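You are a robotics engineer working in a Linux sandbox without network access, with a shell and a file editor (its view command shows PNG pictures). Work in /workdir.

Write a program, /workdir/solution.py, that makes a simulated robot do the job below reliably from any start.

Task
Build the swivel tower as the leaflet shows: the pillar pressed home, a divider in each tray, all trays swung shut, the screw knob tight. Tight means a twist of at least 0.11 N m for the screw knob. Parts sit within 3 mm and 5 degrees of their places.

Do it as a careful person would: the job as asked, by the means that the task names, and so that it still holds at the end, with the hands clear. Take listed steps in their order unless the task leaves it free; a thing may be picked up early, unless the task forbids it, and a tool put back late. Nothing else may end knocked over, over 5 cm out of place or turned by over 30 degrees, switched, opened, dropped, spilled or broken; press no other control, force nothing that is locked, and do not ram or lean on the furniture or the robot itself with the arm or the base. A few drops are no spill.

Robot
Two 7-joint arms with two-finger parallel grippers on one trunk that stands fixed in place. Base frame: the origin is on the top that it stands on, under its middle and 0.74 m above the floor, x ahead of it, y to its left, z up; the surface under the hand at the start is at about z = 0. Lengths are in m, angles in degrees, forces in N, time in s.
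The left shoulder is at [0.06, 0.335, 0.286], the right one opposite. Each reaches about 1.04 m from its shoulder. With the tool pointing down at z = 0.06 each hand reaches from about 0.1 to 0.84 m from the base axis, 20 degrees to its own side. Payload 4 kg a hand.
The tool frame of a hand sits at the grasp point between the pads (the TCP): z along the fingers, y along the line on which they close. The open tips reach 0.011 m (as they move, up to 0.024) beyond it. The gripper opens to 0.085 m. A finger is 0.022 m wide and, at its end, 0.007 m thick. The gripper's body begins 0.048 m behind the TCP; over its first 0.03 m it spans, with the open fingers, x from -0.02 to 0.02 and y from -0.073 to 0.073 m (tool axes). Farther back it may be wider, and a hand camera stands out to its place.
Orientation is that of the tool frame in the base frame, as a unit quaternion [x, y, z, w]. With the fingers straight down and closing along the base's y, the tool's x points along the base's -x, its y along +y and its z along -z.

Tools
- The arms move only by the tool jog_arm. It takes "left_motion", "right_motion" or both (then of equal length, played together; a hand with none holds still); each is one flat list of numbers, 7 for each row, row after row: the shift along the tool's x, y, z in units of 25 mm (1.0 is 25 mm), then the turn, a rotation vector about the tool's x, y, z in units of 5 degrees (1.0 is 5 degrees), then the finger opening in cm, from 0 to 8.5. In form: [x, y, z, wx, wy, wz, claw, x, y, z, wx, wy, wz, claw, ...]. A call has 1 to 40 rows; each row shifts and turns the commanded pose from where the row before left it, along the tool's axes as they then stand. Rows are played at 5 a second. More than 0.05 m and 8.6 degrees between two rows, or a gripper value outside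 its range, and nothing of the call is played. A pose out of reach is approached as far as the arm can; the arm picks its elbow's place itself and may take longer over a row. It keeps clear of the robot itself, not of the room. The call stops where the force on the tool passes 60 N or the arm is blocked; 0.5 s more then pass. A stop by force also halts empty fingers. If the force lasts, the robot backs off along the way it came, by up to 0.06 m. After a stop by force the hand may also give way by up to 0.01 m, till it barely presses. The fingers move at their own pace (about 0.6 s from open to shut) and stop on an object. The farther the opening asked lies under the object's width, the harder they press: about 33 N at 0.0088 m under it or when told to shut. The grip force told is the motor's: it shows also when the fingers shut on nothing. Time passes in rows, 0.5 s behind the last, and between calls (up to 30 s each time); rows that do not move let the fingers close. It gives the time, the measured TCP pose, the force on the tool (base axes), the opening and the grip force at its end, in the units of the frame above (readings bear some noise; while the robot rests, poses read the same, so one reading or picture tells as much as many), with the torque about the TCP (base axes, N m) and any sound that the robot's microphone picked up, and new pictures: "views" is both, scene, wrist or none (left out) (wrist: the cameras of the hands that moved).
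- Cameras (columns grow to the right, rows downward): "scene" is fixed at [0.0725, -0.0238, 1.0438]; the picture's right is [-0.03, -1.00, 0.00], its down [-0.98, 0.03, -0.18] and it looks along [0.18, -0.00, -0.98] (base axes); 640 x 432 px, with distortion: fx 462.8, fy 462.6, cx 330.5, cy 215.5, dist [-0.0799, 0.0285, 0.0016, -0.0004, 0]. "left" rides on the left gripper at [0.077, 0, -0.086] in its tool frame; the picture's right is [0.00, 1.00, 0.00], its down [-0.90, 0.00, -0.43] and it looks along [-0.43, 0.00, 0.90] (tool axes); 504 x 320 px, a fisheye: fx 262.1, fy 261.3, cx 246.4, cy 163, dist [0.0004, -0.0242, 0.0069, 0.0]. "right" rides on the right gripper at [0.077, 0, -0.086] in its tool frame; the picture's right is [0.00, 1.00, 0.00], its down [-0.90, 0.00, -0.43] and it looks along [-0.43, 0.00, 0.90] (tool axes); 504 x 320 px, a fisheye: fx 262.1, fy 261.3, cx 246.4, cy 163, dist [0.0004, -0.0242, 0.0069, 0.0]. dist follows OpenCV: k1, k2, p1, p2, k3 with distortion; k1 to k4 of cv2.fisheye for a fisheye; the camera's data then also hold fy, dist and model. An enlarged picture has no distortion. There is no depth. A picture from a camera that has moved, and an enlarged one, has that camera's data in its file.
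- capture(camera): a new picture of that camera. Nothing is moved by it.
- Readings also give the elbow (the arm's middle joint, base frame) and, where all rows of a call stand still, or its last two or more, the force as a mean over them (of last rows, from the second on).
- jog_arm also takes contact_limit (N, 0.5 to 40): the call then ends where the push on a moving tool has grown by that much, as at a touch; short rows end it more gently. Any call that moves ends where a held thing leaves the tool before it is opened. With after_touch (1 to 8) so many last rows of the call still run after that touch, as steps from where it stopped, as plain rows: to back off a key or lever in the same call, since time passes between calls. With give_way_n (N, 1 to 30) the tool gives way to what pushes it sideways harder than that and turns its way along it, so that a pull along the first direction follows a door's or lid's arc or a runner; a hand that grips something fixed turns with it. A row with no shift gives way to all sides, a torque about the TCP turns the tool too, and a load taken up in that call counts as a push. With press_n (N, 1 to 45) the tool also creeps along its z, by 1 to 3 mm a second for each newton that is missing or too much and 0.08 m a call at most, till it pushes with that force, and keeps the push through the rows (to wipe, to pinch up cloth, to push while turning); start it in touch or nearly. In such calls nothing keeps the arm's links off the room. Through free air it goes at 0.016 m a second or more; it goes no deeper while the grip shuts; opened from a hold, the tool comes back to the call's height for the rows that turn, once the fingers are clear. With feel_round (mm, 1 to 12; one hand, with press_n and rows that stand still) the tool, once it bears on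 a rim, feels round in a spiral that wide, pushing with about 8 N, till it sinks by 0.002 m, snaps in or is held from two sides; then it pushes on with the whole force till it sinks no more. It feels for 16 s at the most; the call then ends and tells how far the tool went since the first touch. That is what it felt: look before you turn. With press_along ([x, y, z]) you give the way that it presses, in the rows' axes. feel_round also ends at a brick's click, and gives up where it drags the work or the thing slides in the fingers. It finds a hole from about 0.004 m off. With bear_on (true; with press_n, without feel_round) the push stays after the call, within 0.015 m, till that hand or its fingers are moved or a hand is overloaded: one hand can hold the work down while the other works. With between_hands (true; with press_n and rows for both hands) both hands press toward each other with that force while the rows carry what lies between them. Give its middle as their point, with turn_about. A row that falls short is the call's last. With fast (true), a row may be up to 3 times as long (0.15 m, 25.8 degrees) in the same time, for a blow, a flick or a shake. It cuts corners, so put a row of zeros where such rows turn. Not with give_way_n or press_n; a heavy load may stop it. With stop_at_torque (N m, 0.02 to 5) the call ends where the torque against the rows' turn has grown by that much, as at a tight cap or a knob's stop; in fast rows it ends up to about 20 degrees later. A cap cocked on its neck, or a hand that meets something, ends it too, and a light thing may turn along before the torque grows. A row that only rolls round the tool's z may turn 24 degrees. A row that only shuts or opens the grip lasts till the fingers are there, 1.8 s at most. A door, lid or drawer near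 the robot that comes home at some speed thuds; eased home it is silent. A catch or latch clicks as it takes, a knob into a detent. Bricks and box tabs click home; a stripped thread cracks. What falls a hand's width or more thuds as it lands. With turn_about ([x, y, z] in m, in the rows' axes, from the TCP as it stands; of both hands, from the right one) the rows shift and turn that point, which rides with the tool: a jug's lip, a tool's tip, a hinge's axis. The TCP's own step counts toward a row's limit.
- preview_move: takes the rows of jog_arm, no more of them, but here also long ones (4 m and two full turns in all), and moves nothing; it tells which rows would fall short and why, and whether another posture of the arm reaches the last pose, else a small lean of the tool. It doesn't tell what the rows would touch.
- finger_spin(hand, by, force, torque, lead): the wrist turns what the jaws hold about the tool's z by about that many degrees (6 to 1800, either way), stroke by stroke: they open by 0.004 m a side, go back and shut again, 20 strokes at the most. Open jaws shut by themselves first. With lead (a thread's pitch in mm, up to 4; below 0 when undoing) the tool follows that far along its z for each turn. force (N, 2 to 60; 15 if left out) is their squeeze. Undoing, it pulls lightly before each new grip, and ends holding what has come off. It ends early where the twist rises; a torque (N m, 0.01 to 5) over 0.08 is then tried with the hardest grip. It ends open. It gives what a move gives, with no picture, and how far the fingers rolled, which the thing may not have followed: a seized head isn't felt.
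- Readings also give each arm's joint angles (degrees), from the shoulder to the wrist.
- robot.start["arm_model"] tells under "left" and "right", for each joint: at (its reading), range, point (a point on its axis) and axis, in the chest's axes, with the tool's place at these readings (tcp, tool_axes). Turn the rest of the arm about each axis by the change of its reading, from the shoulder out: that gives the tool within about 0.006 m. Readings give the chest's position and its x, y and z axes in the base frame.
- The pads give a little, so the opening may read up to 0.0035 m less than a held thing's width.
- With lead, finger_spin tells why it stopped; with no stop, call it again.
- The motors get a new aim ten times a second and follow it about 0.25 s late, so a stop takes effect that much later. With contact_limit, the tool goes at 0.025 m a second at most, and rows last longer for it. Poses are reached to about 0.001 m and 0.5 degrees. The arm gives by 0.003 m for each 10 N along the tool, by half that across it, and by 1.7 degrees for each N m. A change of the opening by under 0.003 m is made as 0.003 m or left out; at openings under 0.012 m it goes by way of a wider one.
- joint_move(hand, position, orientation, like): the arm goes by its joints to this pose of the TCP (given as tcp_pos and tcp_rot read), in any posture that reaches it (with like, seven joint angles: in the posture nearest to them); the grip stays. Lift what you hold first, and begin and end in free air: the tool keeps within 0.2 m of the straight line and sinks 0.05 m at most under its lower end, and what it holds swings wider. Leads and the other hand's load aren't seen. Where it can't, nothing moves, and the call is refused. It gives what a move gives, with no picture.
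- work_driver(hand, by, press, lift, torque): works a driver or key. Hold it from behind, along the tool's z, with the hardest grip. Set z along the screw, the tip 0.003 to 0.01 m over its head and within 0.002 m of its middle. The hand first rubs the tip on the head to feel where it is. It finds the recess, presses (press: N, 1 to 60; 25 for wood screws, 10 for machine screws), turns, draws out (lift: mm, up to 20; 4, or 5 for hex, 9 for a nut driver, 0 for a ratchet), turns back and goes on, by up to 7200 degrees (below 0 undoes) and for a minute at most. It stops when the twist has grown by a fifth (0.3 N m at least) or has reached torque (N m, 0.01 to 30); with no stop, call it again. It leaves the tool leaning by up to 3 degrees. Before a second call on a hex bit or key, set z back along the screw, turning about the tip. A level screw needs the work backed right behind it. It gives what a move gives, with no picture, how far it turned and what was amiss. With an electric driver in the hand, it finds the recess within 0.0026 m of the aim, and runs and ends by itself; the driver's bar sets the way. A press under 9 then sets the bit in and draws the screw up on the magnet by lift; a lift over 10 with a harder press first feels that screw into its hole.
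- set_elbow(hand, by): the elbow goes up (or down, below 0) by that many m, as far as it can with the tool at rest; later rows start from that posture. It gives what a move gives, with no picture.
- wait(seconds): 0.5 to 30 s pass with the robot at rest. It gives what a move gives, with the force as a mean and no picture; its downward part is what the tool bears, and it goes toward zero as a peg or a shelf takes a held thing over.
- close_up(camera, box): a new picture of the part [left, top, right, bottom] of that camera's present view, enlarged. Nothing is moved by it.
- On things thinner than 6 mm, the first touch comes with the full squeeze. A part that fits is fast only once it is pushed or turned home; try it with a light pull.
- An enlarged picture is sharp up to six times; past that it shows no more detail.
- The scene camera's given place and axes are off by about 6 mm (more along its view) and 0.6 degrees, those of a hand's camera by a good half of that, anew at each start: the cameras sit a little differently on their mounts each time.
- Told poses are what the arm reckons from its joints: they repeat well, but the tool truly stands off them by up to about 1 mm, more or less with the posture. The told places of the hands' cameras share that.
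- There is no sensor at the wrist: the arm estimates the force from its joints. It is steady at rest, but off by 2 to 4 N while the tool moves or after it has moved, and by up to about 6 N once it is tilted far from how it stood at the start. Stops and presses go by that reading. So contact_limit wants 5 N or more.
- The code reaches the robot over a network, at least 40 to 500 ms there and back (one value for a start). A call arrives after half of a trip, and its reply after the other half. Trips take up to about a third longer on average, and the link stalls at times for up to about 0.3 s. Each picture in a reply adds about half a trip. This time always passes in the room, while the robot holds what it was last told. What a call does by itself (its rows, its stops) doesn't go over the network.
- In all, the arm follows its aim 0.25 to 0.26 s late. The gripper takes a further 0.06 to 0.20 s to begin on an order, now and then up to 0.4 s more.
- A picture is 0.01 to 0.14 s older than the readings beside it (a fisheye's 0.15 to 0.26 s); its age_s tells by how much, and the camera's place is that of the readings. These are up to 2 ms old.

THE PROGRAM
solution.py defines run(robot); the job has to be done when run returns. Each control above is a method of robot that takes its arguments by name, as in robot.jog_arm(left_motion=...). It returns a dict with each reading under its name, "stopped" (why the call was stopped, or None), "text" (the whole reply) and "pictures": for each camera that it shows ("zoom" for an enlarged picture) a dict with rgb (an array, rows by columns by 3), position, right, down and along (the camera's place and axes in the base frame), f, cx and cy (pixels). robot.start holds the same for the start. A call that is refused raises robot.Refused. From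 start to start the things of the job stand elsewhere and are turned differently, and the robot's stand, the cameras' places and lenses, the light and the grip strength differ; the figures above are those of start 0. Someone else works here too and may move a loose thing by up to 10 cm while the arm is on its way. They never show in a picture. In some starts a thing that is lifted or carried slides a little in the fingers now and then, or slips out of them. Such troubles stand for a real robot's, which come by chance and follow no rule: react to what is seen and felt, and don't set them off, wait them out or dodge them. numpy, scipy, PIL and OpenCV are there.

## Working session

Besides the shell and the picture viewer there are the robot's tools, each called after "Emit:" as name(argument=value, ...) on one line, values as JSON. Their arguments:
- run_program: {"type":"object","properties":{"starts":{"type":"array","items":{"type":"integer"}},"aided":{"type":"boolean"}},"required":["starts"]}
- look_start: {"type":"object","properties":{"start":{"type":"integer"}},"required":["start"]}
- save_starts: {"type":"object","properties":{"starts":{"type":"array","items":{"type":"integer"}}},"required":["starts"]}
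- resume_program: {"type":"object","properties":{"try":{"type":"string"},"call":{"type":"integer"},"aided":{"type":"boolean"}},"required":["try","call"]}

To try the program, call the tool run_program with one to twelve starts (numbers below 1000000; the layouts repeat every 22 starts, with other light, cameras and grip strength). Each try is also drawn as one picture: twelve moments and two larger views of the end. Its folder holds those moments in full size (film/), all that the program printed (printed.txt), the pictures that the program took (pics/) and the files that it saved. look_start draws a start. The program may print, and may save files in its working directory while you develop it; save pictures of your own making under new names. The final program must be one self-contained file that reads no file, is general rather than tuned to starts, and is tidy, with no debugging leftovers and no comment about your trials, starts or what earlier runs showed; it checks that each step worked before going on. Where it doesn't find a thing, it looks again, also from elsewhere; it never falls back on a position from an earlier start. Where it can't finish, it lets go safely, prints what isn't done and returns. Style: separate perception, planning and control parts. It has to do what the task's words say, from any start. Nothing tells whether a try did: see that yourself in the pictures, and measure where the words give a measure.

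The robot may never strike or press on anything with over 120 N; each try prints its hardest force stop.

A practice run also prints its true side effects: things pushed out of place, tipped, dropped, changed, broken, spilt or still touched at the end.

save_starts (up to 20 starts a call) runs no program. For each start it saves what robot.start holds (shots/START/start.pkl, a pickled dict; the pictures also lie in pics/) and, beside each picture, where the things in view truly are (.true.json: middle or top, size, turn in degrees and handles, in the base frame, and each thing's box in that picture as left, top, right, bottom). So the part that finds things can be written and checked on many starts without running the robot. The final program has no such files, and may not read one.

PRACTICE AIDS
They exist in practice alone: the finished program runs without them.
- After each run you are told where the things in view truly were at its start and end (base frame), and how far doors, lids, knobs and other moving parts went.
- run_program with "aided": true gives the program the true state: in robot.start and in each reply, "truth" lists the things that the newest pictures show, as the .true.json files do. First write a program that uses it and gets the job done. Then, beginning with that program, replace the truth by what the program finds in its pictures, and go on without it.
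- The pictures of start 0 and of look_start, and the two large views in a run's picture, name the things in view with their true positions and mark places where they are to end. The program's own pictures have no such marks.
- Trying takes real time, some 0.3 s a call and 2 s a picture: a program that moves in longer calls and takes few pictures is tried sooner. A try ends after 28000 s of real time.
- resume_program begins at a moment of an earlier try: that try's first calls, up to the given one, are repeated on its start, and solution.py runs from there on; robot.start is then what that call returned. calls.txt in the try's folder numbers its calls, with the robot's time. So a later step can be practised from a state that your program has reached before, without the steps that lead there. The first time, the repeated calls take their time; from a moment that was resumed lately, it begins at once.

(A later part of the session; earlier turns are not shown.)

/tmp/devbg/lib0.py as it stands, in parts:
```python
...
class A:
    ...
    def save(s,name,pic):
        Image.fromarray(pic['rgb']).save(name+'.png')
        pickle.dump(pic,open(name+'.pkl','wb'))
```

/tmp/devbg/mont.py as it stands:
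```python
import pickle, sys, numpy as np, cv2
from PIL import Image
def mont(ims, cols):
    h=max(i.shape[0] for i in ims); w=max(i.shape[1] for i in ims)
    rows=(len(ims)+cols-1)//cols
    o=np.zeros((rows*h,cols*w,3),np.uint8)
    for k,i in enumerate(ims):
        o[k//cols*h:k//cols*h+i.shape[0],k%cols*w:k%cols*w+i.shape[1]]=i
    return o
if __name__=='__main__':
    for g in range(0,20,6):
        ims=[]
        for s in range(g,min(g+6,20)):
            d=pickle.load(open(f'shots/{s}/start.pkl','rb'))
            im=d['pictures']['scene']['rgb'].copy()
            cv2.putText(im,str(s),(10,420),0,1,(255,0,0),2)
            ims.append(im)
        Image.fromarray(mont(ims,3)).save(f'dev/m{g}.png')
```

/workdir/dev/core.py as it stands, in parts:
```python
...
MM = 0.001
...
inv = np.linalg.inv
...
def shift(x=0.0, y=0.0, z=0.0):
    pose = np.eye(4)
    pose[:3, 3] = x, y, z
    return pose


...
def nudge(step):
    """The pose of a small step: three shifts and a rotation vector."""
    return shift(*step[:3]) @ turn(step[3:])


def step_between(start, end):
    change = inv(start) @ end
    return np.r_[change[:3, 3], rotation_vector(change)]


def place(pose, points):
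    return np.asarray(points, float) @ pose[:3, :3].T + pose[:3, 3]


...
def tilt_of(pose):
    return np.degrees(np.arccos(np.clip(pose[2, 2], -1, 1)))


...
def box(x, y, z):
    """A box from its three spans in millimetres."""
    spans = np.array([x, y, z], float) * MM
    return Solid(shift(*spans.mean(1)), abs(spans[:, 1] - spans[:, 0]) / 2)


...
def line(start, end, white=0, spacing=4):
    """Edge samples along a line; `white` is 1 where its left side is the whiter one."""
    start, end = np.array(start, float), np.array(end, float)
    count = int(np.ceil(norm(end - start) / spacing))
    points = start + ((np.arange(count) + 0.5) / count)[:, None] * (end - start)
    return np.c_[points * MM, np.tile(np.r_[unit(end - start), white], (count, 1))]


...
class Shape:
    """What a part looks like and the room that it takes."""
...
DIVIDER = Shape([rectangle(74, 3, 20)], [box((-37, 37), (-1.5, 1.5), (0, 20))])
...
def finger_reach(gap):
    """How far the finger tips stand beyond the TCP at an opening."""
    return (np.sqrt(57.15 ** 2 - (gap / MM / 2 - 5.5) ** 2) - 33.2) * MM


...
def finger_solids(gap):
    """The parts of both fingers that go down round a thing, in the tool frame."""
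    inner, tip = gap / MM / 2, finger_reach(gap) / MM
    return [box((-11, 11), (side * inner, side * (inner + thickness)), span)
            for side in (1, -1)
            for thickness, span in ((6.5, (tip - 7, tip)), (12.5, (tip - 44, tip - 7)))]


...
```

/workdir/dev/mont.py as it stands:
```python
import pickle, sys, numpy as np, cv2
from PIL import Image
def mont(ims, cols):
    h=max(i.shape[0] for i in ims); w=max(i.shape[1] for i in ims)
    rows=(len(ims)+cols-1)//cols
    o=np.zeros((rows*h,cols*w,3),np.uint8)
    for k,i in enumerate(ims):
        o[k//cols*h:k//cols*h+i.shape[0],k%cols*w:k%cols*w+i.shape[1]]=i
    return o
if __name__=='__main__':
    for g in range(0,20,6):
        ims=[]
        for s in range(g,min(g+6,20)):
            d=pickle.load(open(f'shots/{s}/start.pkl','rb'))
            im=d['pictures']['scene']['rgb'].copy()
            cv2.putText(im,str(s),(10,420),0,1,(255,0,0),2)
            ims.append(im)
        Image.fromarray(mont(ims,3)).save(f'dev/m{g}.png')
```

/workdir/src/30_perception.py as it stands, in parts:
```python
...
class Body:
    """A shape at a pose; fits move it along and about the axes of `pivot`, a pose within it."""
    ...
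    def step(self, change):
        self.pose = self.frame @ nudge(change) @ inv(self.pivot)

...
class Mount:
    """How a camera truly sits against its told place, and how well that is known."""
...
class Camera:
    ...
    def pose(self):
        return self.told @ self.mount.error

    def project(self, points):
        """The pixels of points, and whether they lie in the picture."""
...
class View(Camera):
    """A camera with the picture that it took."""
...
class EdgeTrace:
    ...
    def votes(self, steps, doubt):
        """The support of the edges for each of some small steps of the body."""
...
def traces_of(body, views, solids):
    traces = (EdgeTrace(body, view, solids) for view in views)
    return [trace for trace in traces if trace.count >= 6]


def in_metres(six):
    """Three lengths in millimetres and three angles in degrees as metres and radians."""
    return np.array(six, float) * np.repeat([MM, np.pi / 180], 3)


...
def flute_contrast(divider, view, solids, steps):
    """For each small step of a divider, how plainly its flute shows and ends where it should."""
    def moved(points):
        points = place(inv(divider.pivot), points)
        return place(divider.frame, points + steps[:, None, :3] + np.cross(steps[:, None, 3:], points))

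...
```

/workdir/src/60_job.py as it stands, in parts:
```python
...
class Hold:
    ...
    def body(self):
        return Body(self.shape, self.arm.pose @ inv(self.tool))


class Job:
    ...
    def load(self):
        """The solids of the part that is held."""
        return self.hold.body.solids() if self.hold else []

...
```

```bash
cd /workdir/dev; export OMP_NUM_THREADS=1; cat > hd.py <<'E'
from util import *; import glob
def data():
    out=[]
    for f in sorted(glob.glob('/workdir/dev/data/hand/*.pkl')): out+=pickle.load(open(f,'rb'))
    return out
def view_of(d):
    return View(dict(d['pic'],rgb=cv2.imdecode(d['pic']['rgb'],cv2.IMREAD_COLOR)),Mount(d['mount']))
def kind_of(d):
    g=d['grip']; lean=round(180-tilt_of(g)); cam=place(g,(0.077,0,-0.086)); 
    # camera's x in the part's frame, and the pads' x, signed so that camera is at +
    s=np.sign(g[0,0]); return lean, round(s*cam[0]*1000)
def dev(d,pose):
    """off from the planned grip, at the pivot"""
    planned=d['tool']@inv(d['grip']); piv=d['grip']@shift(z=finger_reach(d['width'])-5*MM)
    s=step_between(planned@piv,pose@piv); return np.array([s[0]/MM,s[1]/MM,s[2]/MM,np.degrees(s[4])])
if __name__=='__main__':
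    D=[d for d in data() if d['fitting']]; import collections
    G=collections.defaultdict(list)
    for d in D: G[kind_of(d)].append(d)
    for k in sorted(G):
        A=[d for d in G[k] if d['caller']=='align' and d['failures']==0]; T=[d for d in G[k] if d['caller']=='has_tipped']
        E=np.array([dev(d,d['after']) for d in A if d['after'] is not None])
        print(k,len(A),'none',sum(d['after'] is None for d in A),'median',np.median(E,0).round(1),'mad',np.median(abs(E-np.median(E,0)),0).round(1),'| tipped none',sum(d['after'] is None for d in T),'of',len(T))
        for d in A:
            if d['after'] is not None:
                e=dev(d,d['after'])
                if abs(e[0])>2.2 or abs(e[2])>1.5 or abs(e[3])>2: print('    ',d['run'],d['n'],e.round(1))
        for d in T:
            t=d['after'] is not None and tilt_of(inv(d['before'])@d['after'])
            if d['after'] is None or t>2: print('    T',d['run'],d['n'],t)
E
sleep 240; python3 hd.py; cat /tmp/h1.txt /tmp/h2.txt | wc -l
```

```text
(0, 77) 56 none 0 median [-0.5 -0.1  0.2  0. ] mad [0.3 0.4 0.2 0. ] | tipped none 0 of 56
(6, 49) 21 none 0 median [-0.5 -0.   0.2  0. ] mad [0.5 0.3 0.3 0. ] | tipped none 4 of 23
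    T 031_start58 67 False
    T 034_start77 69 False
    T 034_start80 89 False
    T 034_start82 75 False
(6, 104) 9 none 0 median [-0.5 -0.   0.  -0. ] mad [1.2 0.4 0.2 0. ] | tipped none 0 of 9
     029_start53 145 [-2.7 -0.5  0.  -0.5]
(12, 39) 2 none 0 median [-0.5 -0.6  0.4 -0.2] mad [0.2 0.1 0.6 0.2] | tipped none 0 of 2
(17, 32) 20 none 0 median [ 0.  -0.1  0.4  0. ] mad [0.5 0.2 0.4 0. ] | tipped none 0 of 20
     034_start81 148 [ 0.  -0.1  2.   0. ]
(17, 116) 6 none 0 median [-0.7 -0.1  0.1  0.3] mad [0.4 0.2 0.1 0.2] | tipped none 0 of 6
(24, 20) 10 none 0 median [-0.6 -0.1  0.1  0. ] mad [0.5 0.1 0.2 0. ] | tipped none 0 of 10
(24, 121) 12 none 0 median [-0.5 -0.3  0.3 -0. ] mad [0.9 0.3 0.5 0. ] | tipped none 0 of 11
     034_start74 88 [-0.5 -0.   2.3 -0. ]
     034_start80 113 [ 5.3  0.7 -0.3 -0.5]
(30, 12) 3 none 0 median [0.  0.5 0.  0. ] mad [0.  0.4 0.  0. ] | tipped none 0 of 3
(30, 122) 16 none 0 median [-0.4  0.3  0.5 -0. ] mad [0.9 0.3 0.5 0. ] | tipped none 0 of 16
     031_start56 147 [-0.3 -0.3  2.  -0. ]
     034_start76 156 [-1.3  0.3  3.  -0. ]
31
```

```bash
cd /workdir/dev; export OMP_NUM_THREADS=1; cat > hd2.py <<'E'
from hd import *
def draw(d,poses,size=330):
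    v=view_of(d); im=np.clip(v.picture['rgb']*1.5,0,255).astype(np.uint8).copy()
    C=np.array([(x,y,z) for x in(-37,37) for y in(-1.5,1.5) for z in(0,20)])*MM
    for pose,col in zip(poses,((0,255,0),(255,0,255),(0,200,255))):
        if pose is None: continue
        P=v.project(place(pose,C))[0]
        for p in P: cv2.circle(im,tuple(np.rint(p*8).astype(int)),14,col,-1,cv2.LINE_AA,3)
    mid=v.project(place(d['tool'],(0.015,0,0.01))[None])[0][0]; h=im.shape[0]; w=im.shape[1]
    x=int(np.clip(mid[0]-60,0,w-120)); im=im[:,x:x+120]; s=560/h; im=cv2.resize(im,None,fx=s,fy=s)
    out=np.zeros((560,140,3),np.uint8); out[:im.shape[0],:min(140,im.shape[1])]=im[:560,:140]
    cv2.putText(out,f"{d['run'][-2:]} {d['n']} {kind_of(d)[0]}",(2,14),0,0.45,(255,255,0),1); return out
if __name__=='__main__':
    D=[d for d in data() if d['fitting'] and kind_of(d)[1]>110 and d['caller']=='align']
    D.sort(key=lambda d:-abs(dev(d,d['after'])[[0,2]]).max())
    save([draw(d,[d['after'],d['tool']@inv(d['grip'])]) for d in D[:26]],13)
E
python3 hd2.py
```

```text
(no output)
```

View /workdir/dev/v.png

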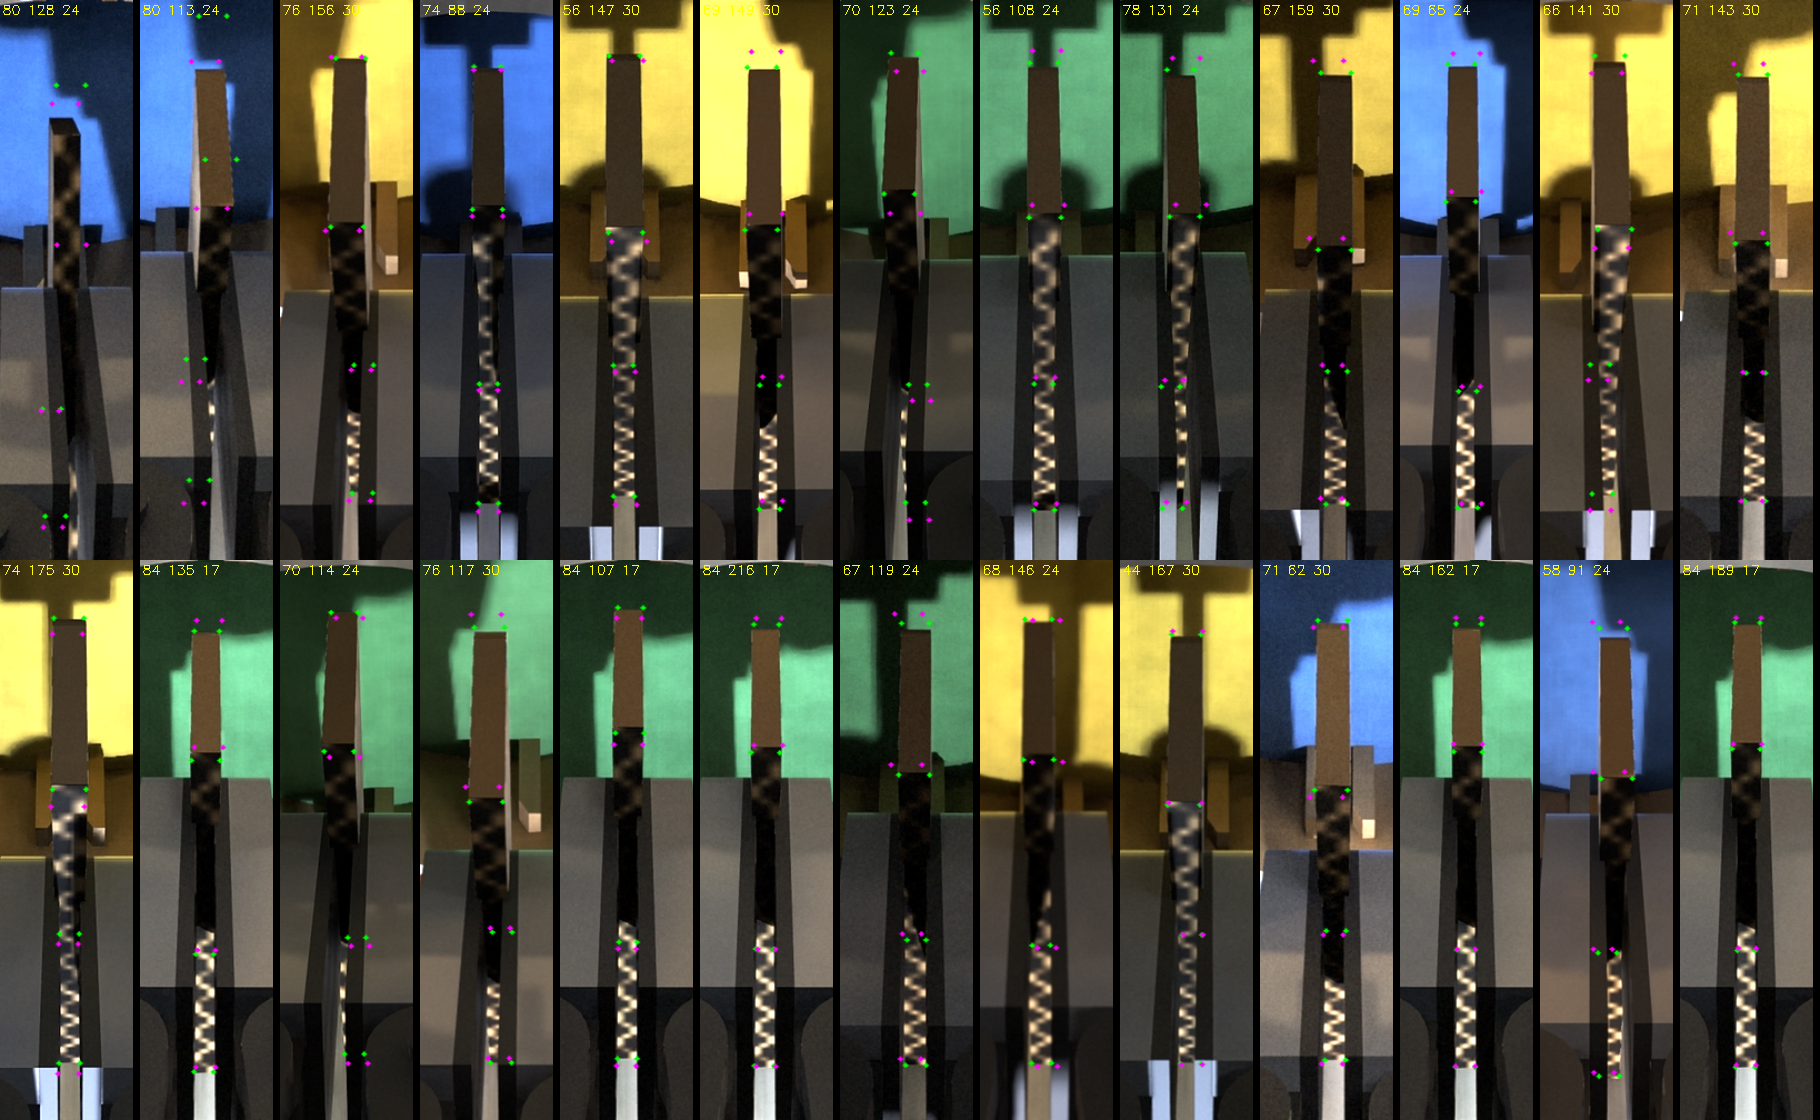

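```bash
cd /workdir; sed -n '/^def finger_reach/,$p' src/20_shapes.py; cat /tmp/h1.txt /tmp/h2.txt | wc -l
```

```text
def finger_reach(gap):
    """How far the finger tips stand beyond the TCP at an opening."""
    return (np.sqrt(57.15 ** 2 - (gap / MM / 2 - 5.5) ** 2) - 33.2) * MM


def pad_outline(gap):
    """The edges of both pads that the hand's camera sees, in the tool frame."""
    tip, edges = finger_reach(gap) / MM - 0.4, []
    for inner, outer in np.outer((1, -1), gap / MM / 2 + np.array([0, 8.3])):
        corners = [(-10.1, inner, tip - 35.1), (-10.1, inner, tip), (9.3, inner, tip),
                   (9.3, outer, tip), (9.3, outer, tip - 35.1), (9.3, inner, tip - 35.1)]
        edges.append(polygon(corners, spacing=1.5))
    return Shape(edges, [])


def finger_solids(gap):
    """The parts of both fingers that go down round a thing, in the tool frame."""
    inner, tip = gap / MM / 2, finger_reach(gap) / MM
    return [box((-11, 11), (side * inner, side * (inner + thickness)), span)
            for side in (1, -1)
            for thickness, span in ((6.5, (tip - 7, tip)), (12.5, (tip - 44, tip - 7)))]


def hand_solids(gap):
    """The gripper behind its fingers, with the camera and the wrist, in the tool frame."""
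    inner, tip = gap / MM / 2, finger_reach(gap) / MM
    knuckle = 57 + 10 * gap / 0.085
    solids = [box((-30, 30), (-42, 42), (-105, -68)), cylinder(40, (-290, -105)),
              box((-57, -31), (-17, 17), (-125, -87)), box((62, 100), (-14, 14), (-120, -93)),
              box((30, 82), (-48, 48), (-176, -140))]
    for side in (1, -1):
        joint = (side * (inner + 8), tip - 44)
        solids += [bar(joint, (side * 13, -78), 39, 12),
                   bar((side * (inner + 14), tip - 40), (side * knuckle, -62), 27, 14),
                   bar((side * (knuckle + 4), -58), (side * 32, -92), 27, 16)]
    return solids


def hand_at(pose, gap):
    """The solids of a whole hand."""
    return [solid.moved(pose) for solid in hand_solids(gap) + finger_solids(gap)]
32
```

```bash
cd /workdir/dev; export OMP_NUM_THREADS=1; cat > hd3.py <<'E'
from hd import *; from hd2 import draw; import core
ENDS=Shape([line((x,-1.5,z),(x,1.5,z),spacing=0.5) for x in(-37,37) for z in(2,20)],[box((-37,37),(-1.5,1.5),(2,20))])
def fit2(body,view,solids,span,w):
    start, coarse = body.frame, np.array([1, 0.6, 1, 1, 2, 0.8])
    likely = in_metres((3, 6, 1.5, 1, 1.5, 3))
    for span, ticks in ((span, coarse), (np.minimum(span, coarse), coarse / 4)):
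        axes = [np.linspace(-s, s, 2 * int(np.ceil(s / tick)) + 1) for s, tick in zip(span, ticks)]
        steps = in_metres(list(itertools.product(*axes)))
        contrast = flute_contrast(body, view, solids, steps)
        ends=sum(t.votes(steps,ticks[0]*MM/2)/18 for t in traces_of(Body(ENDS,body.pose,body.pivot),[view],solids))
        far = np.log1p(((steps + step_between(start, body.frame)) / likely) ** 2).sum(1)
        best = np.argmax((contrast + w*ends+ 0.01) * (1 - 0.05 * far))
        body.step(steps[best])
    return contrast[best], (ends+0*contrast)[best]
def run(d,w,slit,start=None):
    v=view_of(d); piv=inv(d['before'])@d['tool']@shift(z=finger_reach(d['width'])-5*MM)
    b=Body(DIVIDER,d['before'] if start is None else start,piv)
    S=[s.moved(d['tool']) for s in finger_solids(slit*MM)] if slit else []
    r=fit2(b,v,S,(6,2.4,4,0,10,0),w); return b.pose,r
if __name__=='__main__':
    D=[d for d in data() if d['fitting'] and d['caller']=='align' and d['failures']==0]
    rng=np.random.default_rng(0); P=[nudge(in_metres((rng.uniform(-4,4),rng.uniform(-1,1),rng.uniform(-2,2),0,rng.uniform(-5,5),0))) for d in D]
    for w,slit in eval(sys.argv[1]):
        E=[];C=[];F=[]
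        for d,p in zip(D,P):
            pose,r=run(d,w,slit); E.append(dev(d,pose)); C.append(r)
            piv=inv(d['before'])@d['tool']@shift(z=finger_reach(d['width'])-5*MM)
            pose2,r=run(d,w,slit,d['before']@piv@p@inv(piv)); F.append(dev(d,pose2)-E[-1])
        E,C,F=map(np.array,(E,C,F)); far=np.array([kind_of(d)[1]>100 for d in D])
        print(w,slit,'rms short',np.sqrt((E[far]**2).mean(0)).round(2),'long',np.sqrt((E[~far]**2).mean(0)).round(2),'min contrast',np.sort(C[:,0])[:4].round(2),'ends',np.median(C[far,1]).round(2),np.median(C[~far,1]).round(2),
              '| perturbed: x>1.5',(abs(F[far,0])>1.5).sum(),(abs(F[~far,0])>1.5).sum(),'rms',np.sqrt((F**2).mean(0)).round(2))
        print('   ',[(d['run'][-2:],d['n'],e.round(1).tolist()) for d,e in zip(D,E) if abs(e[0])>2.3 or abs(e[2])>1.9 or abs(e[3])>2])
E
time python3 hd3.py "[(0,0),(0,3.8),(0.2,0),(0.2,3.8),(0.4,3.8)]"
```

```text
Still running in the background as job /tmp/bash_jobs.1000/8b92c180970f (pid 13605).
```

```bash
cat /tmp/bash_jobs.1000/8b92c180970f/stdout /tmp/bash_jobs.1000/8b92c180970f/stderr
```

```text
0 0 rms short [1.44 0.53 0.87 0.38] long [0.72 0.52 0.48 0.26] min contrast [0.2  0.21 0.21 0.21] ends 0.28 0.28 | perturbed: x>1.5 14 12 rms [1.55 0.08 1.33 1.8 ]
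    [('45', 120, [3.5, 1.0, 2.3, -2.0]), ('53', 145, [-2.7, -0.5, -0.0, -0.5]), ('56', 147, [-0.3, -0.3, 2.0, -0.0]), ('74', 88, [-0.5, -0.0, 2.3, -0.0]), ('76', 156, [-1.3, 0.3, 3.0, -0.0]), ('80', 113, [5.3, 0.7, -0.3, -0.5]), ('81', 148, [0.0, -0.1, 2.0, 0.0])]
0 3.8 rms short [1.33 0.52 0.84 0.34] long [0.72 0.46 0.5  0.28] min contrast [0.21 0.22 0.24 0.25] ends 0.28 0.28 | perturbed: x>1.5 15 8 rms [1.62 0.1  1.25 1.81]
    [('45', 120, [3.5, 0.7, 2.0, -1.0]), ('52', 189, [-1.5, 0.7, 2.0, -0.5]), ('53', 145, [-2.7, -0.5, -0.0, -0.5]), ('56', 147, [-0.3, -0.3, 2.0, -0.0]), ('66', 141, [0.8, 0.3, 2.3, -0.0]), ('74', 88, [-0.5, -0.0, 2.3, -0.0]), ('76', 117, [2.5, 0.2, 0.3, -1.0]), ('80', 113, [3.5, 0.7, 2.3, -1.0]), ('81', 148, [0.5, -0.1, 2.0, 0.0])]
0.2 0 rms short [1.21 0.52 0.98 0.28] long [0.69 0.52 0.73 0.58] min contrast [0.16 0.18 0.19 0.19] ends 0.58 0.54 | perturbed: x>1.5 10 5 rms [0.81 0.08 1.19 1.57]
    [('53', 145, [0.0, -0.5, -2.8, -0.0]), ('59', 188, [-0.7, -1.0, 1.8, -2.0]), ('67', 78, [-0.7, -0.1, -2.0, -0.5]), ('69', 65, [0.7, -0.6, -2.0, 0.5]), ('69', 193, [0.2, 0.3, -2.0, -0.0]), ('70', 61, [2.0, -0.2, -2.0, -0.0]), ('74', 175, [2.7, 0.1, -1.0, -0.0]), ('75', 102, [3.0, -0.0, -0.7, -0.0]), ('84', 107, [2.7, -0.0, -1.0, -0.0]), ('84', 305, [-0.0, 0.6, 0.2, -2.0])]
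0.2 3.8 rms short [1.29 0.51 1.01 0.3 ] long [0.68 0.46 0.71 0.56] min contrast [0.13 0.19 0.21 0.21] ends 0.55 0.53 | perturbed: x>1.5 10 3 rms [0.96 0.09 1.16 1.64]
    [('53', 145, [0.0, -0.5, -2.8, -0.0]), ('59', 188, [-0.7, -0.9, 1.8, -2.0]), ('67', 78, [-0.7, -0.1, -2.0, -0.5]), ('69', 65, [0.7, -0.6, -2.0, 0.5]), ('69', 193, [0.2, 0.3, -2.0, -0.0]), ('70', 61, [2.0, -0.3, -2.0, -0.0]), ('70', 114, [2.7, -0.5, -2.0, 0.5]), ('74', 175, [2.7, 0.1, -1.0, -0.0]), ('75', 102, [3.0, -0.0, -0.7, -0.0]), ('84', 107, [2.7, -0.0, -1.0, -0.0]), ('84', 305, [-0.0, 0.6, 0.2, -2.0])]
0.4 3.8 rms short [1.47 0.51 1.34 0.34] long [0.7  0.46 0.91 0.66] min contrast [0.13 0.19 0.21 0.21] ends 0.6 0.55 | perturbed: x>1.5 9 7 rms [1.08 0.2  1.25 1.58]
    [('45', 120, [2.8, 0.9, -3.0, 0.5]), ('53', 145, [0.0, -0.5, -2.8, -0.0]), ('55', 118, [-1.2, 0.3, 2.1, -3.0]), ('59', 188, [-0.7, -0.9, 1.8, -2.0]), ('67', 78, [-0.7, -0.1, -2.0, -0.5]), ('67', 202, [0.5, 0.9, -2.0, 0.0]), ('68', 107, [2.5, -1.3, -2.5, -0.0]), ('69', 65, [0.7, -0.6, -2.0, 0.5]), ('69', 149, [0.7, -0.5, -3.0, 0.5]), ('69', 193, [0.2, 0.3, -2.0, -0.0]), ('70', 61, [2.0, -0.3, -2.0, -0.0]), ('70', 114, [3.0, -0.5, -2.0, 1.0]), ('72', 209, [2.2, 0.0, -3.0, 0.5]), ('74', 175, [2.7, 0.1, -1.0, -0.0]), ('75', 102, [2.5, -0.0, -0.0, -0.5]), ('83', 63, [0.3, 0.9, -2.3, 0.0]), ('84', 63, [2.5, 0.0, -2.5, 0.0]), ('84', 107, [2.7, -0.0, -1.0, -0.0]), ('84', 305, [0.2, 0.6, 0.0, -2.0])]

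real	10m43.357s
user	9m46.652s
sys	0m53.149s
```

```bash
cd /workdir; ls; ls src dev; wc -l src/*; cat build.sh
```

```text
build.sh
dev
pics
runs
shots
solution.py
src
start0
dev:
al.py
ang.py
cal003.pkl
cases.py
core.py
d1.py
d2.py
d3.py
d4.py
d5.py
data
dcases.py
dv.py
e1.py
ed.py
exp_collect.py
exp_drop.py
exp_knob.py
exp_pix.py
exp_rescue.py
fuzz.py
gr.py
hd.py
hd2.py
hd3.py
heap.py
hv.py
kin.py
kn.py
kn2.py
layouts.py
lf.py
lf2.py
lg.py
lib0.py
lib1.py
lid.py
m0.png
m12.png
m18.png
m6.png
mkhand.py
mksurvey.py
mock.py
mock2.py
mockall.sh
mont.py
o1.txt
o2.txt
pa.py
r1.py
r10.py
r2.py
r3.py
r4.py
r5.py
r6.py
r7.py
r8.py
r9.py
rec.py
rect.py
replay.py
resume.sh
rs.py
rs1.py
rs2.py
rs3.py
rs4.py
rs5.py
rs6.py
show.py
snap.py
snap_015_start0_274.pkl
snap_024_start41_55.pkl
snap_031_start59_114.pkl
sp.py
src_base1
src_base2
src_base3
src_base4
src_before_rescue
src_before_rewire
src_before_strays
src_strays_wired
st.py
st2.py
st3.py
st4.py
st5.py
st6.py
st7.py
surv.py
sv.py
sv2.py
t1.py
t10.py
t11.py
t12.py
t13.py
t14.py
t15.py
t16.py
t17.py
t18.py
t19.py
t2.py
t20.py
t21.py
t22.py
t23.py
t24.py
t25.py
t26.py
t27.py
t28.py
t29.py
t3.py
t30.py
t31.py
t32.py
t33.py
t4.py
t5.py
t6.py
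t7.py
t8.py
t9.py
tr.py
util.py
v.png
v1.png
why.py
why2.py

src:
00_head.py
10_geometry.py
20_shapes.py
30_perception.py
40_planning.py
50_control.py
60_job.py
    27 src/00_head.py
   157 src/10_geometry.py
   287 src/20_shapes.py
   911 src/30_perception.py
   760 src/40_planning.py
   169 src/50_control.py
   703 src/60_job.py
  3014 total
#!/bin/bash
# build.sh [dev-file ...]: concatenates src/*.py (+ dev extras) into solution.py
cd /workdir; cat src/*.py "$@" > solution.py; cat src/*.py > dev/core.py
```

```bash
cd /workdir; cat src/00_head.py src/10_geometry.py src/20_shapes.py
```

```text
"""Builds the swivel tower: pillar, five trays with a divider each, lid and screw knob.

The file has five parts: geometry, the shapes of the parts and of the hand, perception
(outlines fitted to pictures), planning (grips and arm routes), control (the robot's calls),
and then the job that ties them together.  Lengths are in metres and angles in degrees.
"""
import colorsys
import contextlib
import functools
import itertools
import operator
from dataclasses import dataclass, field, replace

import cv2
import numpy as np
from scipy.spatial.distance import cdist
from scipy.spatial.transform import Rotation

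MM = 0.001


class Trouble(Exception):
    """A step did not work; the message says how."""


class Defeat(Exception):
    """The job cannot be finished; the message says why."""


# ======================================================================================
# Geometry
# ======================================================================================

inv = np.linalg.inv
norm = np.linalg.norm


def shift(x=0.0, y=0.0, z=0.0):
    pose = np.eye(4)
    pose[:3, 3] = x, y, z
    return pose


def turn(vector):
    """The pose of a rotation vector given in radians."""
    pose = np.eye(4)
    pose[:3, :3] = cv2.Rodrigues(np.array(vector, float))[0]
    return pose


def turn_x(angle):
    return turn([np.radians(angle), 0, 0])


def turn_y(angle):
    return turn([0, np.radians(angle), 0])


def turn_z(angle):
    return turn([0, 0, np.radians(angle)])


def rotation_vector(pose):
    return Rotation.from_matrix(pose[:3, :3]).as_rotvec()


def nudge(step):
    """The pose of a small step: three shifts and a rotation vector."""
    return shift(*step[:3]) @ turn(step[3:])


def step_between(start, end):
    change = inv(start) @ end
    return np.r_[change[:3, 3], rotation_vector(change)]


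def place(pose, points):
    return np.asarray(points, float) @ pose[:3, :3].T + pose[:3, 3]


def yaw_of(pose):
    return np.degrees(np.arctan2(pose[1, 0], pose[0, 0]))


def tilt_of(pose):
    return np.degrees(np.arccos(np.clip(pose[2, 2], -1, 1)))


def wrap(angle):
    return (angle + 180) % 360 - 180


def apart(a, b):
    """The level distance between two poses."""
    return norm(a[:2, 3] - b[:2, 3])


def levelled(pose, height=0.0):
    """The pose without its tilt, at a given height."""
    return shift(*pose[:2, 3], height) @ turn_z(yaw_of(pose))


def unit(vectors):
    return vectors / (norm(vectors, axis=-1, keepdims=True) + 1e-12)


DOWN = turn_y(180)


@dataclass
class Solid:
    """A box, or a cylinder or tube along its own z, round the origin of `pose`."""
    pose: np.ndarray
    half: np.ndarray
    round: bool = False
    bore: float = 0.0

    def moved(self, pose):
        return Solid(pose @ self.pose, self.half, self.round, self.bore)

    def local(self, points):
        return (points - self.pose[:3, 3]) @ self.pose[:3, :3]

    def distance(self, points):
        """Signed distances of points from the surface."""
        p = self.local(points)
        out = abs(p) - self.half
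        if self.round:
            radius = np.hypot(p[..., 0], p[..., 1])
            aside = np.maximum(radius - self.half[0], self.bore - radius if self.bore else -1)
            out = np.stack([aside, out[..., 2]], -1)
        return norm(np.maximum(out, 0), axis=-1) + np.minimum(out.max(-1), 0)

    def hides(self, eye, points, depth=1.5 * MM):
        """Whether the sight line to each point runs through more than `depth` of the solid."""
        start = self.local(eye)
        ray = self.local(points) - start + 1e-12
        low, high = (-self.half - start) / ray, (self.half - start) / ray
        enter = np.maximum(np.minimum(low, high).max(-1), 0)
        leave = np.minimum(np.maximum(low, high).min(-1), 1)

        def within(radius):
            a, b = (ray[..., :2] ** 2).sum(-1), ray[..., :2] @ start[:2]
            root = np.sqrt(np.maximum(b * b - a * (start[:2] @ start[:2] - radius ** 2), 0))
            return np.clip((root - b) / a, enter, leave) - np.clip((-root - b) / a, enter, leave)

        share = within(self.half[0]) if self.round else leave - enter
        if self.bore:
            share -= within(self.bore)
        return share * norm(ray, axis=-1) > depth

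    def surface(self, spacing):
        """Points spread over the surface."""
        ticks = [np.linspace(-1, 1, int(np.ceil(2 * h / spacing)) + 1) for h in self.half]
        grid = np.stack(np.meshgrid(*ticks), -1).reshape(-1, 3)
        grid = grid[abs(grid).max(1) == 1]
        if self.round:
            grid[:, :2] = unit(grid[:, :2]) * abs(grid[:, :2]).max(1, keepdims=True)
        return place(self.pose, grid * self.half)


def box(x, y, z):
    """A box from its three spans in millimetres."""
    spans = np.array([x, y, z], float) * MM
    return Solid(shift(*spans.mean(1)), abs(spans[:, 1] - spans[:, 0]) / 2)


def cylinder(radius, z, at=(0, 0), bore=0):
    """An upright cylinder or tube, in millimetres."""
    half = np.array([radius, radius, abs(z[1] - z[0]) / 2]) * MM
    return Solid(shift(at[0] * MM, at[1] * MM, np.mean(z) * MM), half, True, bore * MM)


def bar(start, end, width, thickness):
    """A box between two (y, z) points that is `width` wide along x, in millimetres."""
    start, end = np.array(start, float), np.array(end, float)
    angle = np.degrees(np.arctan2(*(end - start)[::-1]))
    half = np.array([width, norm(end - start), thickness]) / 2 * MM
    return Solid(shift(0, *(start + end) / 2 * MM) @ turn_x(angle), half)


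def clearance(points, solids):
    """The least distance between points and solids."""
    return min((solid.distance(points).min() for solid in solids), default=1.0)


# ======================================================================================
# Shapes of the parts and of the hand (in millimetres)
#
# Foot, trays, dividers and lid share one frame: the origin is under the middle of a tray,
# y points to the rod and -x to the pillar.
# ======================================================================================

ROD_AT, PEG_AT = (0, 52), (-49.5, 0)
ROD, PEG = shift(0, ROD_AT[1] * MM), shift(PEG_AT[0] * MM)
FOOT_TOP, TRAY_HEIGHT, TRAY_FLOOR = 15 * MM, 24 * MM, 3 * MM
ROD_SHOULDER, STUD_TOP, PEG_TOP, STAND_TOP = 140 * MM, 152 * MM, 29 * MM, 4 * MM
LID_SEAT, THREAD_START, THREAD_END, THREAD_PITCH = 135.5 * MM, 149.3 * MM, 143.3 * MM, MM
TRAY_HUES = {"blue tray": 220, "green tray": 135, "yellow tray": 47, "orange tray": 23,
             "red tray": 1}


def swung(angle, height=0.0):
    """The pose in the tower of a tray that is swung open by an angle."""
    return shift(z=height) @ ROD @ turn_z(angle) @ inv(ROD)


def arc(radius, z, at=(0, 0), span=(0, 360), white=0, spacing=4):
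    """Edge samples (point, direction, white) along a level circle.

    `white` is 1 where the inner side is the whiter one, -1 for the outer side, 0 if unknown.
    """
    length = np.radians(span[1] - span[0])
    count = max(int(np.ceil(length * radius / spacing)), int(np.ceil(length * 2.5)))
    angle = np.radians(span[0]) + (np.arange(count) + 0.5) * length / count
    c, s, one = np.cos(angle), np.sin(angle), np.ones(count)
    points = np.stack([at[0] + radius * c, at[1] + radius * s, z * one], 1) * MM
    return np.c_[points, -s, c, 0 * one, white * one]


def line(start, end, white=0, spacing=4):
    """Edge samples along a line; `white` is 1 where its left side is the whiter one."""
    start, end = np.array(start, float), np.array(end, float)
    count = int(np.ceil(norm(end - start) / spacing))
    points = start + ((np.arange(count) + 0.5) / count)[:, None] * (end - start)
    return np.c_[points * MM, np.tile(np.r_[unit(end - start), white], (count, 1))]


def polygon(corners, white=0, spacing=4):
    return np.vstack([line(*ends, white, spacing) for ends in zip(corners, corners[1:])])


def rectangle(width, length, z, at=(0, 0), corner=0, white=0):
    """Edge samples round a level rectangle with rounded corners."""
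    x, y = width / 2 - corner, length / 2 - corner
    centres = np.array([(x, y), (-x, y), (-x, -y), (x, -y)]) + at
    edges = []
    for k, out in enumerate(np.array([(0, 1), (-1, 0), (0, -1), (1, 0)]) * corner):
        edges.append(line([*centres[k] + out, z], [*centres[(k + 1) % 4] + out, z], white))
        if corner:
            edges.append(arc(corner, z, centres[k], (90 * k, 90 * k + 90), white))
    return np.vstack(edges)


@dataclass
class Post:
    """A bare upright cylinder, which shows as two lines."""
    radius: float
    span: tuple
    at: tuple = (0, 0)
    spacing: float = 4

    def samples(self, eye):
        toward = eye[:2] / MM - self.at
        lean = np.arccos(self.radius / max(norm(toward), self.radius))
        angles = np.arctan2(toward[1], toward[0]) + np.array([lean, -lean])
        sides = np.array(self.at) + self.radius * np.c_[np.cos(angles), np.sin(angles)]
        return np.vstack([line([*side, self.span[0]], [*side, self.span[1]], 0, self.spacing)
                          for side in sides])


@dataclass
class Cap:
    """A short upright cylinder with rounded edges, which shows as one closed curve."""
    radius: float
    span: tuple
    rounding: float

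    def samples(self, eye):
        ring = arc(self.radius - self.rounding, np.mean(self.span), spacing=1.5)
        points, out = ring[:, :3], unit(ring[:, :3] * [1, 1, 0])
        sight = unit(eye - points)
        normal = unit(out * sight[:, 2:] - np.outer((out * sight).sum(1), [0, 0, 1]))
        normal *= np.sign(sight[:, 2:])
        rise = np.sign(normal[:, 2]) * (np.ptp(self.span) / 2 - self.rounding)
        points = points + (np.outer(rise, [0, 0, 1]) + normal * self.rounding) * MM
        return np.c_[points, np.cross(sight, normal), ring[:, 6]]


class Dome(Cap):
    """The upper edge of a cap alone."""

    def samples(self, eye):
        samples = super().samples(eye)
        return samples[samples[:, 2] > np.mean(self.span) * MM]


@dataclass(eq=False)
class Shape:
    """What a part looks like and the room that it takes."""
    edges: list                                  # sharp edges, as arrays of samples
    solids: list
    curved: list = field(default_factory=list)   # posts, caps and pieces

    def samples(self, eye):
        """All edge samples as seen from `eye`, a point in the shape's frame."""
        return np.vstack([*self.edges, *(surface.samples(eye) for surface in self.curved)])

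    def marks(self):
        """The shape less its first outline, the round middle that matches at any turn."""
        return Shape(self.edges[1:], self.solids, self.curved)

    def skin(self):
        """A few points that span the shape."""
        return np.vstack([solid.surface(0.025) for solid in self.solids])

    def middle(self):
        skin = self.skin()
        return shift(*(skin.min(0) + skin.max(0)) / 2)

    def extended(self, edges=(), curved=()):
        return Shape([*self.edges, *edges], self.solids, [*self.curved, *curved])


@dataclass
class Piece:
    """The outline of a shape that sits at a pose within another shape."""
    shape: Shape
    pose: np.ndarray

    def samples(self, eye):
        samples = self.shape.samples(place(inv(self.pose), eye))
        return np.c_[place(self.pose, samples[:, :3]), samples[:, 3:6] @ self.pose[:3, :3].T,
                     samples[:, 6]]


FOOT_MIDDLE = (-6.5, 8.5)
FOOT_OUTLINE = rectangle(124, 126, 15, FOOT_MIDDLE, corner=14.5)
FOOT = Shape(
    [FOOT_OUTLINE, arc(2, 152, ROD_AT, spacing=1.5), arc(3.2, 29, PEG_AT, spacing=2)],
    [box((-68.5, 55.5), (-54.5, 71.5), (0, 15)), cylinder(5, (15, 140), ROD_AT),
     cylinder(3, (140, 151), ROD_AT), cylinder(4, (15, 28), PEG_AT)],
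    [Post(5, (18, 137), ROD_AT), Post(3, (142, 150), ROD_AT), Post(4.3, (16, 26), PEG_AT)])

TRAY_RIM = np.vstack([arc(41, 24, span=(105, 435), white=1), arc(37.8, 24, white=-1)])
TRAY_SLEEVE = np.vstack([arc(9.55, 24, ROD_AT, (-50, 230), white=1, spacing=2),
                         arc(5.4, 24, ROD_AT, white=-1, spacing=2)])
HANDLE = Piece(Shape([arc(4.6, 43, spacing=1.5), arc(4.6, 46.7, spacing=1.5)], [],
                     [Post(4.6, (43.3, 46.4), spacing=0.8)]), shift(z=12 * MM) @ turn_x(90))
RIM = Shape([TRAY_RIM], [])
TRAY = Shape([TRAY_RIM, TRAY_SLEEVE],
             [cylinder(41, (0, 24), bore=37.7), cylinder(41, (0, 3)),
              cylinder(9.5, (0, 24), ROD_AT), cylinder(4.5, (41, 48.5)).moved(HANDLE.pose)],
             [HANDLE])


CREST_AT, CREST_PITCH, CREST_COUNT = 0.94, 3.885, 19    # the middle crest of a divider's flute


def flute(x):
    """How far the wave of corrugated card lies from the middle of a divider's top edge."""
    return -1.2 * np.cos(np.pi * (x - CREST_AT) / CREST_PITCH)


DIVIDER = Shape([rectangle(74, 3, 20)], [box((-37, 37), (-1.5, 1.5), (0, 20))])

SLOT_LINES = np.vstack([line((-37, y, 28), (37, y, 28)) for y in range(-52, 53, 26)])
SLOTS = [shift(0, y * MM, 8 * MM) for y in range(52, -53, -26)]
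RACK = Shape([rectangle(90, 128, 14, white=1)], [box((-45, 45), (-64, 64), (0, 14))])

BOARD_AT = shift(68.5 * MM, 40 * MM)    # where the leaflet usually stands, seen from the stand
BOARD = Shape([polygon([(0, -210, 0), (0, 210, 0), (134, 210, 265), (134, -210, 265),
                        (0, -210, 0)], spacing=6)], [])

STAND_OUTLINE = rectangle(40, 40, 4)
STAND = Shape([STAND_OUTLINE], [box((-20, 20), (-20, 20), (0, 4)), cylinder(4, (4, 18))])

PILLAR = Shape(
    [arc(8, 120.5, spacing=2), arc(2.6, 129, spacing=2), arc(8, 0.3, spacing=1.5)],
    [cylinder(8, (0, 120.5)), cylinder(4, (120.5, 128))],
    [Post(8, (2, 119)), Post(4, (121, 126))])


def lid_ears(z):
    return [arc(12.5, z, ROD_AT, (-5, 185), spacing=2), arc(5.4, z, ROD_AT, spacing=2),
            arc(11, z, PEG_AT, (85, 275), spacing=2), arc(4.6, z, PEG_AT, spacing=2)]


LID_DISC = np.vstack([arc(42, 7, span=(112, 157)), arc(42, 7, span=(203, 428))])
LID = Shape([LID_DISC, *lid_ears(7), arc(8.6, 24)],
            [cylinder(42, (0, 7)), cylinder(12.5, (3, 7), ROD_AT), cylinder(11, (3, 7), PEG_AT),
             cylinder(8.5, (7, 24))])

KNOB = Shape([], [cylinder(13, (10, 19)), cylinder(9, (0, 21))], [Cap(14, (6.5, 21), 3)])


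@dataclass
class Looks:
    """How a part looks from any side."""
    shape: Shape
    patches: np.ndarray    # samples just under the surfaces that have the part's colour
    spin: float            # the least turn about its z that leaves it the same
    twins: tuple = ()      # other poses in which it looks nearly the same
    voids: tuple = ()      # samples of where its straight edges must have ended


class Face:
    """The outline of that white face of a divider which is turned toward the eye."""

    def samples(self, eye):
        side = np.copysign(1, eye[1])
        corners = (37, 20), (-37, 20), (-37, 2), (-35, 0), (35, 0), (37, 2), (37, 20)
        return polygon([(x, 1.5 * side, z) for x, z in corners], -side, 2)


LOOKS = {
    PILLAR: Looks(PILLAR.extended([arc(4, 120.5, spacing=2)]),
                  np.vstack([*(arc(7.7, z) for z in range(20, 101, 20)), arc(6, 0.2), arc(6, 120.3)]), 0,
                  [shift(z=120.5 * MM) @ turn_x(180)]),
    TRAY: Looks(TRAY.extended([arc(41, 0, span=(105, 435)), arc(5.4, 0, ROD_AT, spacing=2),
                               arc(9.5, 0, ROD_AT, (-50, 230), spacing=2)],
                              [Post(41, (0, 24)), Post(9.5, (0, 24), ROD_AT)]),
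                np.vstack([arc(18, 2.7, spacing=1), arc(18, 0.3, spacing=1), arc(40.7, 12)]), 360,
                [turn_z(angle) for angle in range(20, 360, 20)]),
    DIVIDER: Looks(Shape([], DIVIDER.solids, [Face()]),
                   np.vstack([line((-30, y, 10), (30, y, 10)) for y in (1.1, -1.1)]), 180,
                   [shift(z=20 * MM) @ turn_y(180)],
                   [line((42 * end, 0, z), (54 * end, 0, z)) for end in (1, -1) for z in (0, 20)]),
    LID: Looks(LID.extended([arc(42, 0), *lid_ears(3)], [Post(8.5, (8, 23))]),
               np.vstack([arc(26, 6.8), arc(26, 0.2)]), 360),
    KNOB: Looks(Shape([arc(9, 0, spacing=1.5), arc(14, 8, spacing=1.5)],
                      [cylinder(13.5, (8, 19.5)), cylinder(11.3, (5.8, 21)), cylinder(9, (0, 6))],
                      [Dome(14, (8, 21), 3), Post(14, (8.5, 17.5), spacing=1.5),
                       Post(9, (0.5, 3.5), spacing=1.5)]),
                np.vstack([arc(13.2, 14), arc(9, 20.8), arc(7, 0.2)]), 0,
                [shift(z=10.5 * MM) @ turn_z(yaw) @ turn_y(tilt) @ shift(z=-10.5 * MM)
                 for tilt, count in ((45, 8), (90, 12), (135, 8), (180, 1))
                 for yaw in np.arange(count) * 360 / count])}


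def finger_reach(gap):
    """How far the finger tips stand beyond the TCP at an opening."""
    return (np.sqrt(57.15 ** 2 - (gap / MM / 2 - 5.5) ** 2) - 33.2) * MM


def pad_outline(gap):
    """The edges of both pads that the hand's camera sees, in the tool frame."""
    tip, edges = finger_reach(gap) / MM - 0.4, []
    for inner, outer in np.outer((1, -1), gap / MM / 2 + np.array([0, 8.3])):
        corners = [(-10.1, inner, tip - 35.1), (-10.1, inner, tip), (9.3, inner, tip),
                   (9.3, outer, tip), (9.3, outer, tip - 35.1), (9.3, inner, tip - 35.1)]
        edges.append(polygon(corners, spacing=1.5))
    return Shape(edges, [])


def finger_solids(gap):
    """The parts of both fingers that go down round a thing, in the tool frame."""
    inner, tip = gap / MM / 2, finger_reach(gap) / MM
    return [box((-11, 11), (side * inner, side * (inner + thickness)), span)
            for side in (1, -1)
            for thickness, span in ((6.5, (tip - 7, tip)), (12.5, (tip - 44, tip - 7)))]


def hand_solids(gap):
    """The gripper behind its fingers, with the camera and the wrist, in the tool frame."""
    inner, tip = gap / MM / 2, finger_reach(gap) / MM
    knuckle = 57 + 10 * gap / 0.085
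    solids = [box((-30, 30), (-42, 42), (-105, -68)), cylinder(40, (-290, -105)),
              box((-57, -31), (-17, 17), (-125, -87)), box((62, 100), (-14, 14), (-120, -93)),
              box((30, 82), (-48, 48), (-176, -140))]
    for side in (1, -1):
        joint = (side * (inner + 8), tip - 44)
        solids += [bar(joint, (side * 13, -78), 39, 12),
                   bar((side * (inner + 14), tip - 40), (side * knuckle, -62), 27, 14),
                   bar((side * (knuckle + 4), -58), (side * 32, -92), 27, 16)]
    return solids


def hand_at(pose, gap):
    """The solids of a whole hand."""
    return [solid.moved(pose) for solid in hand_solids(gap) + finger_solids(gap)]
```

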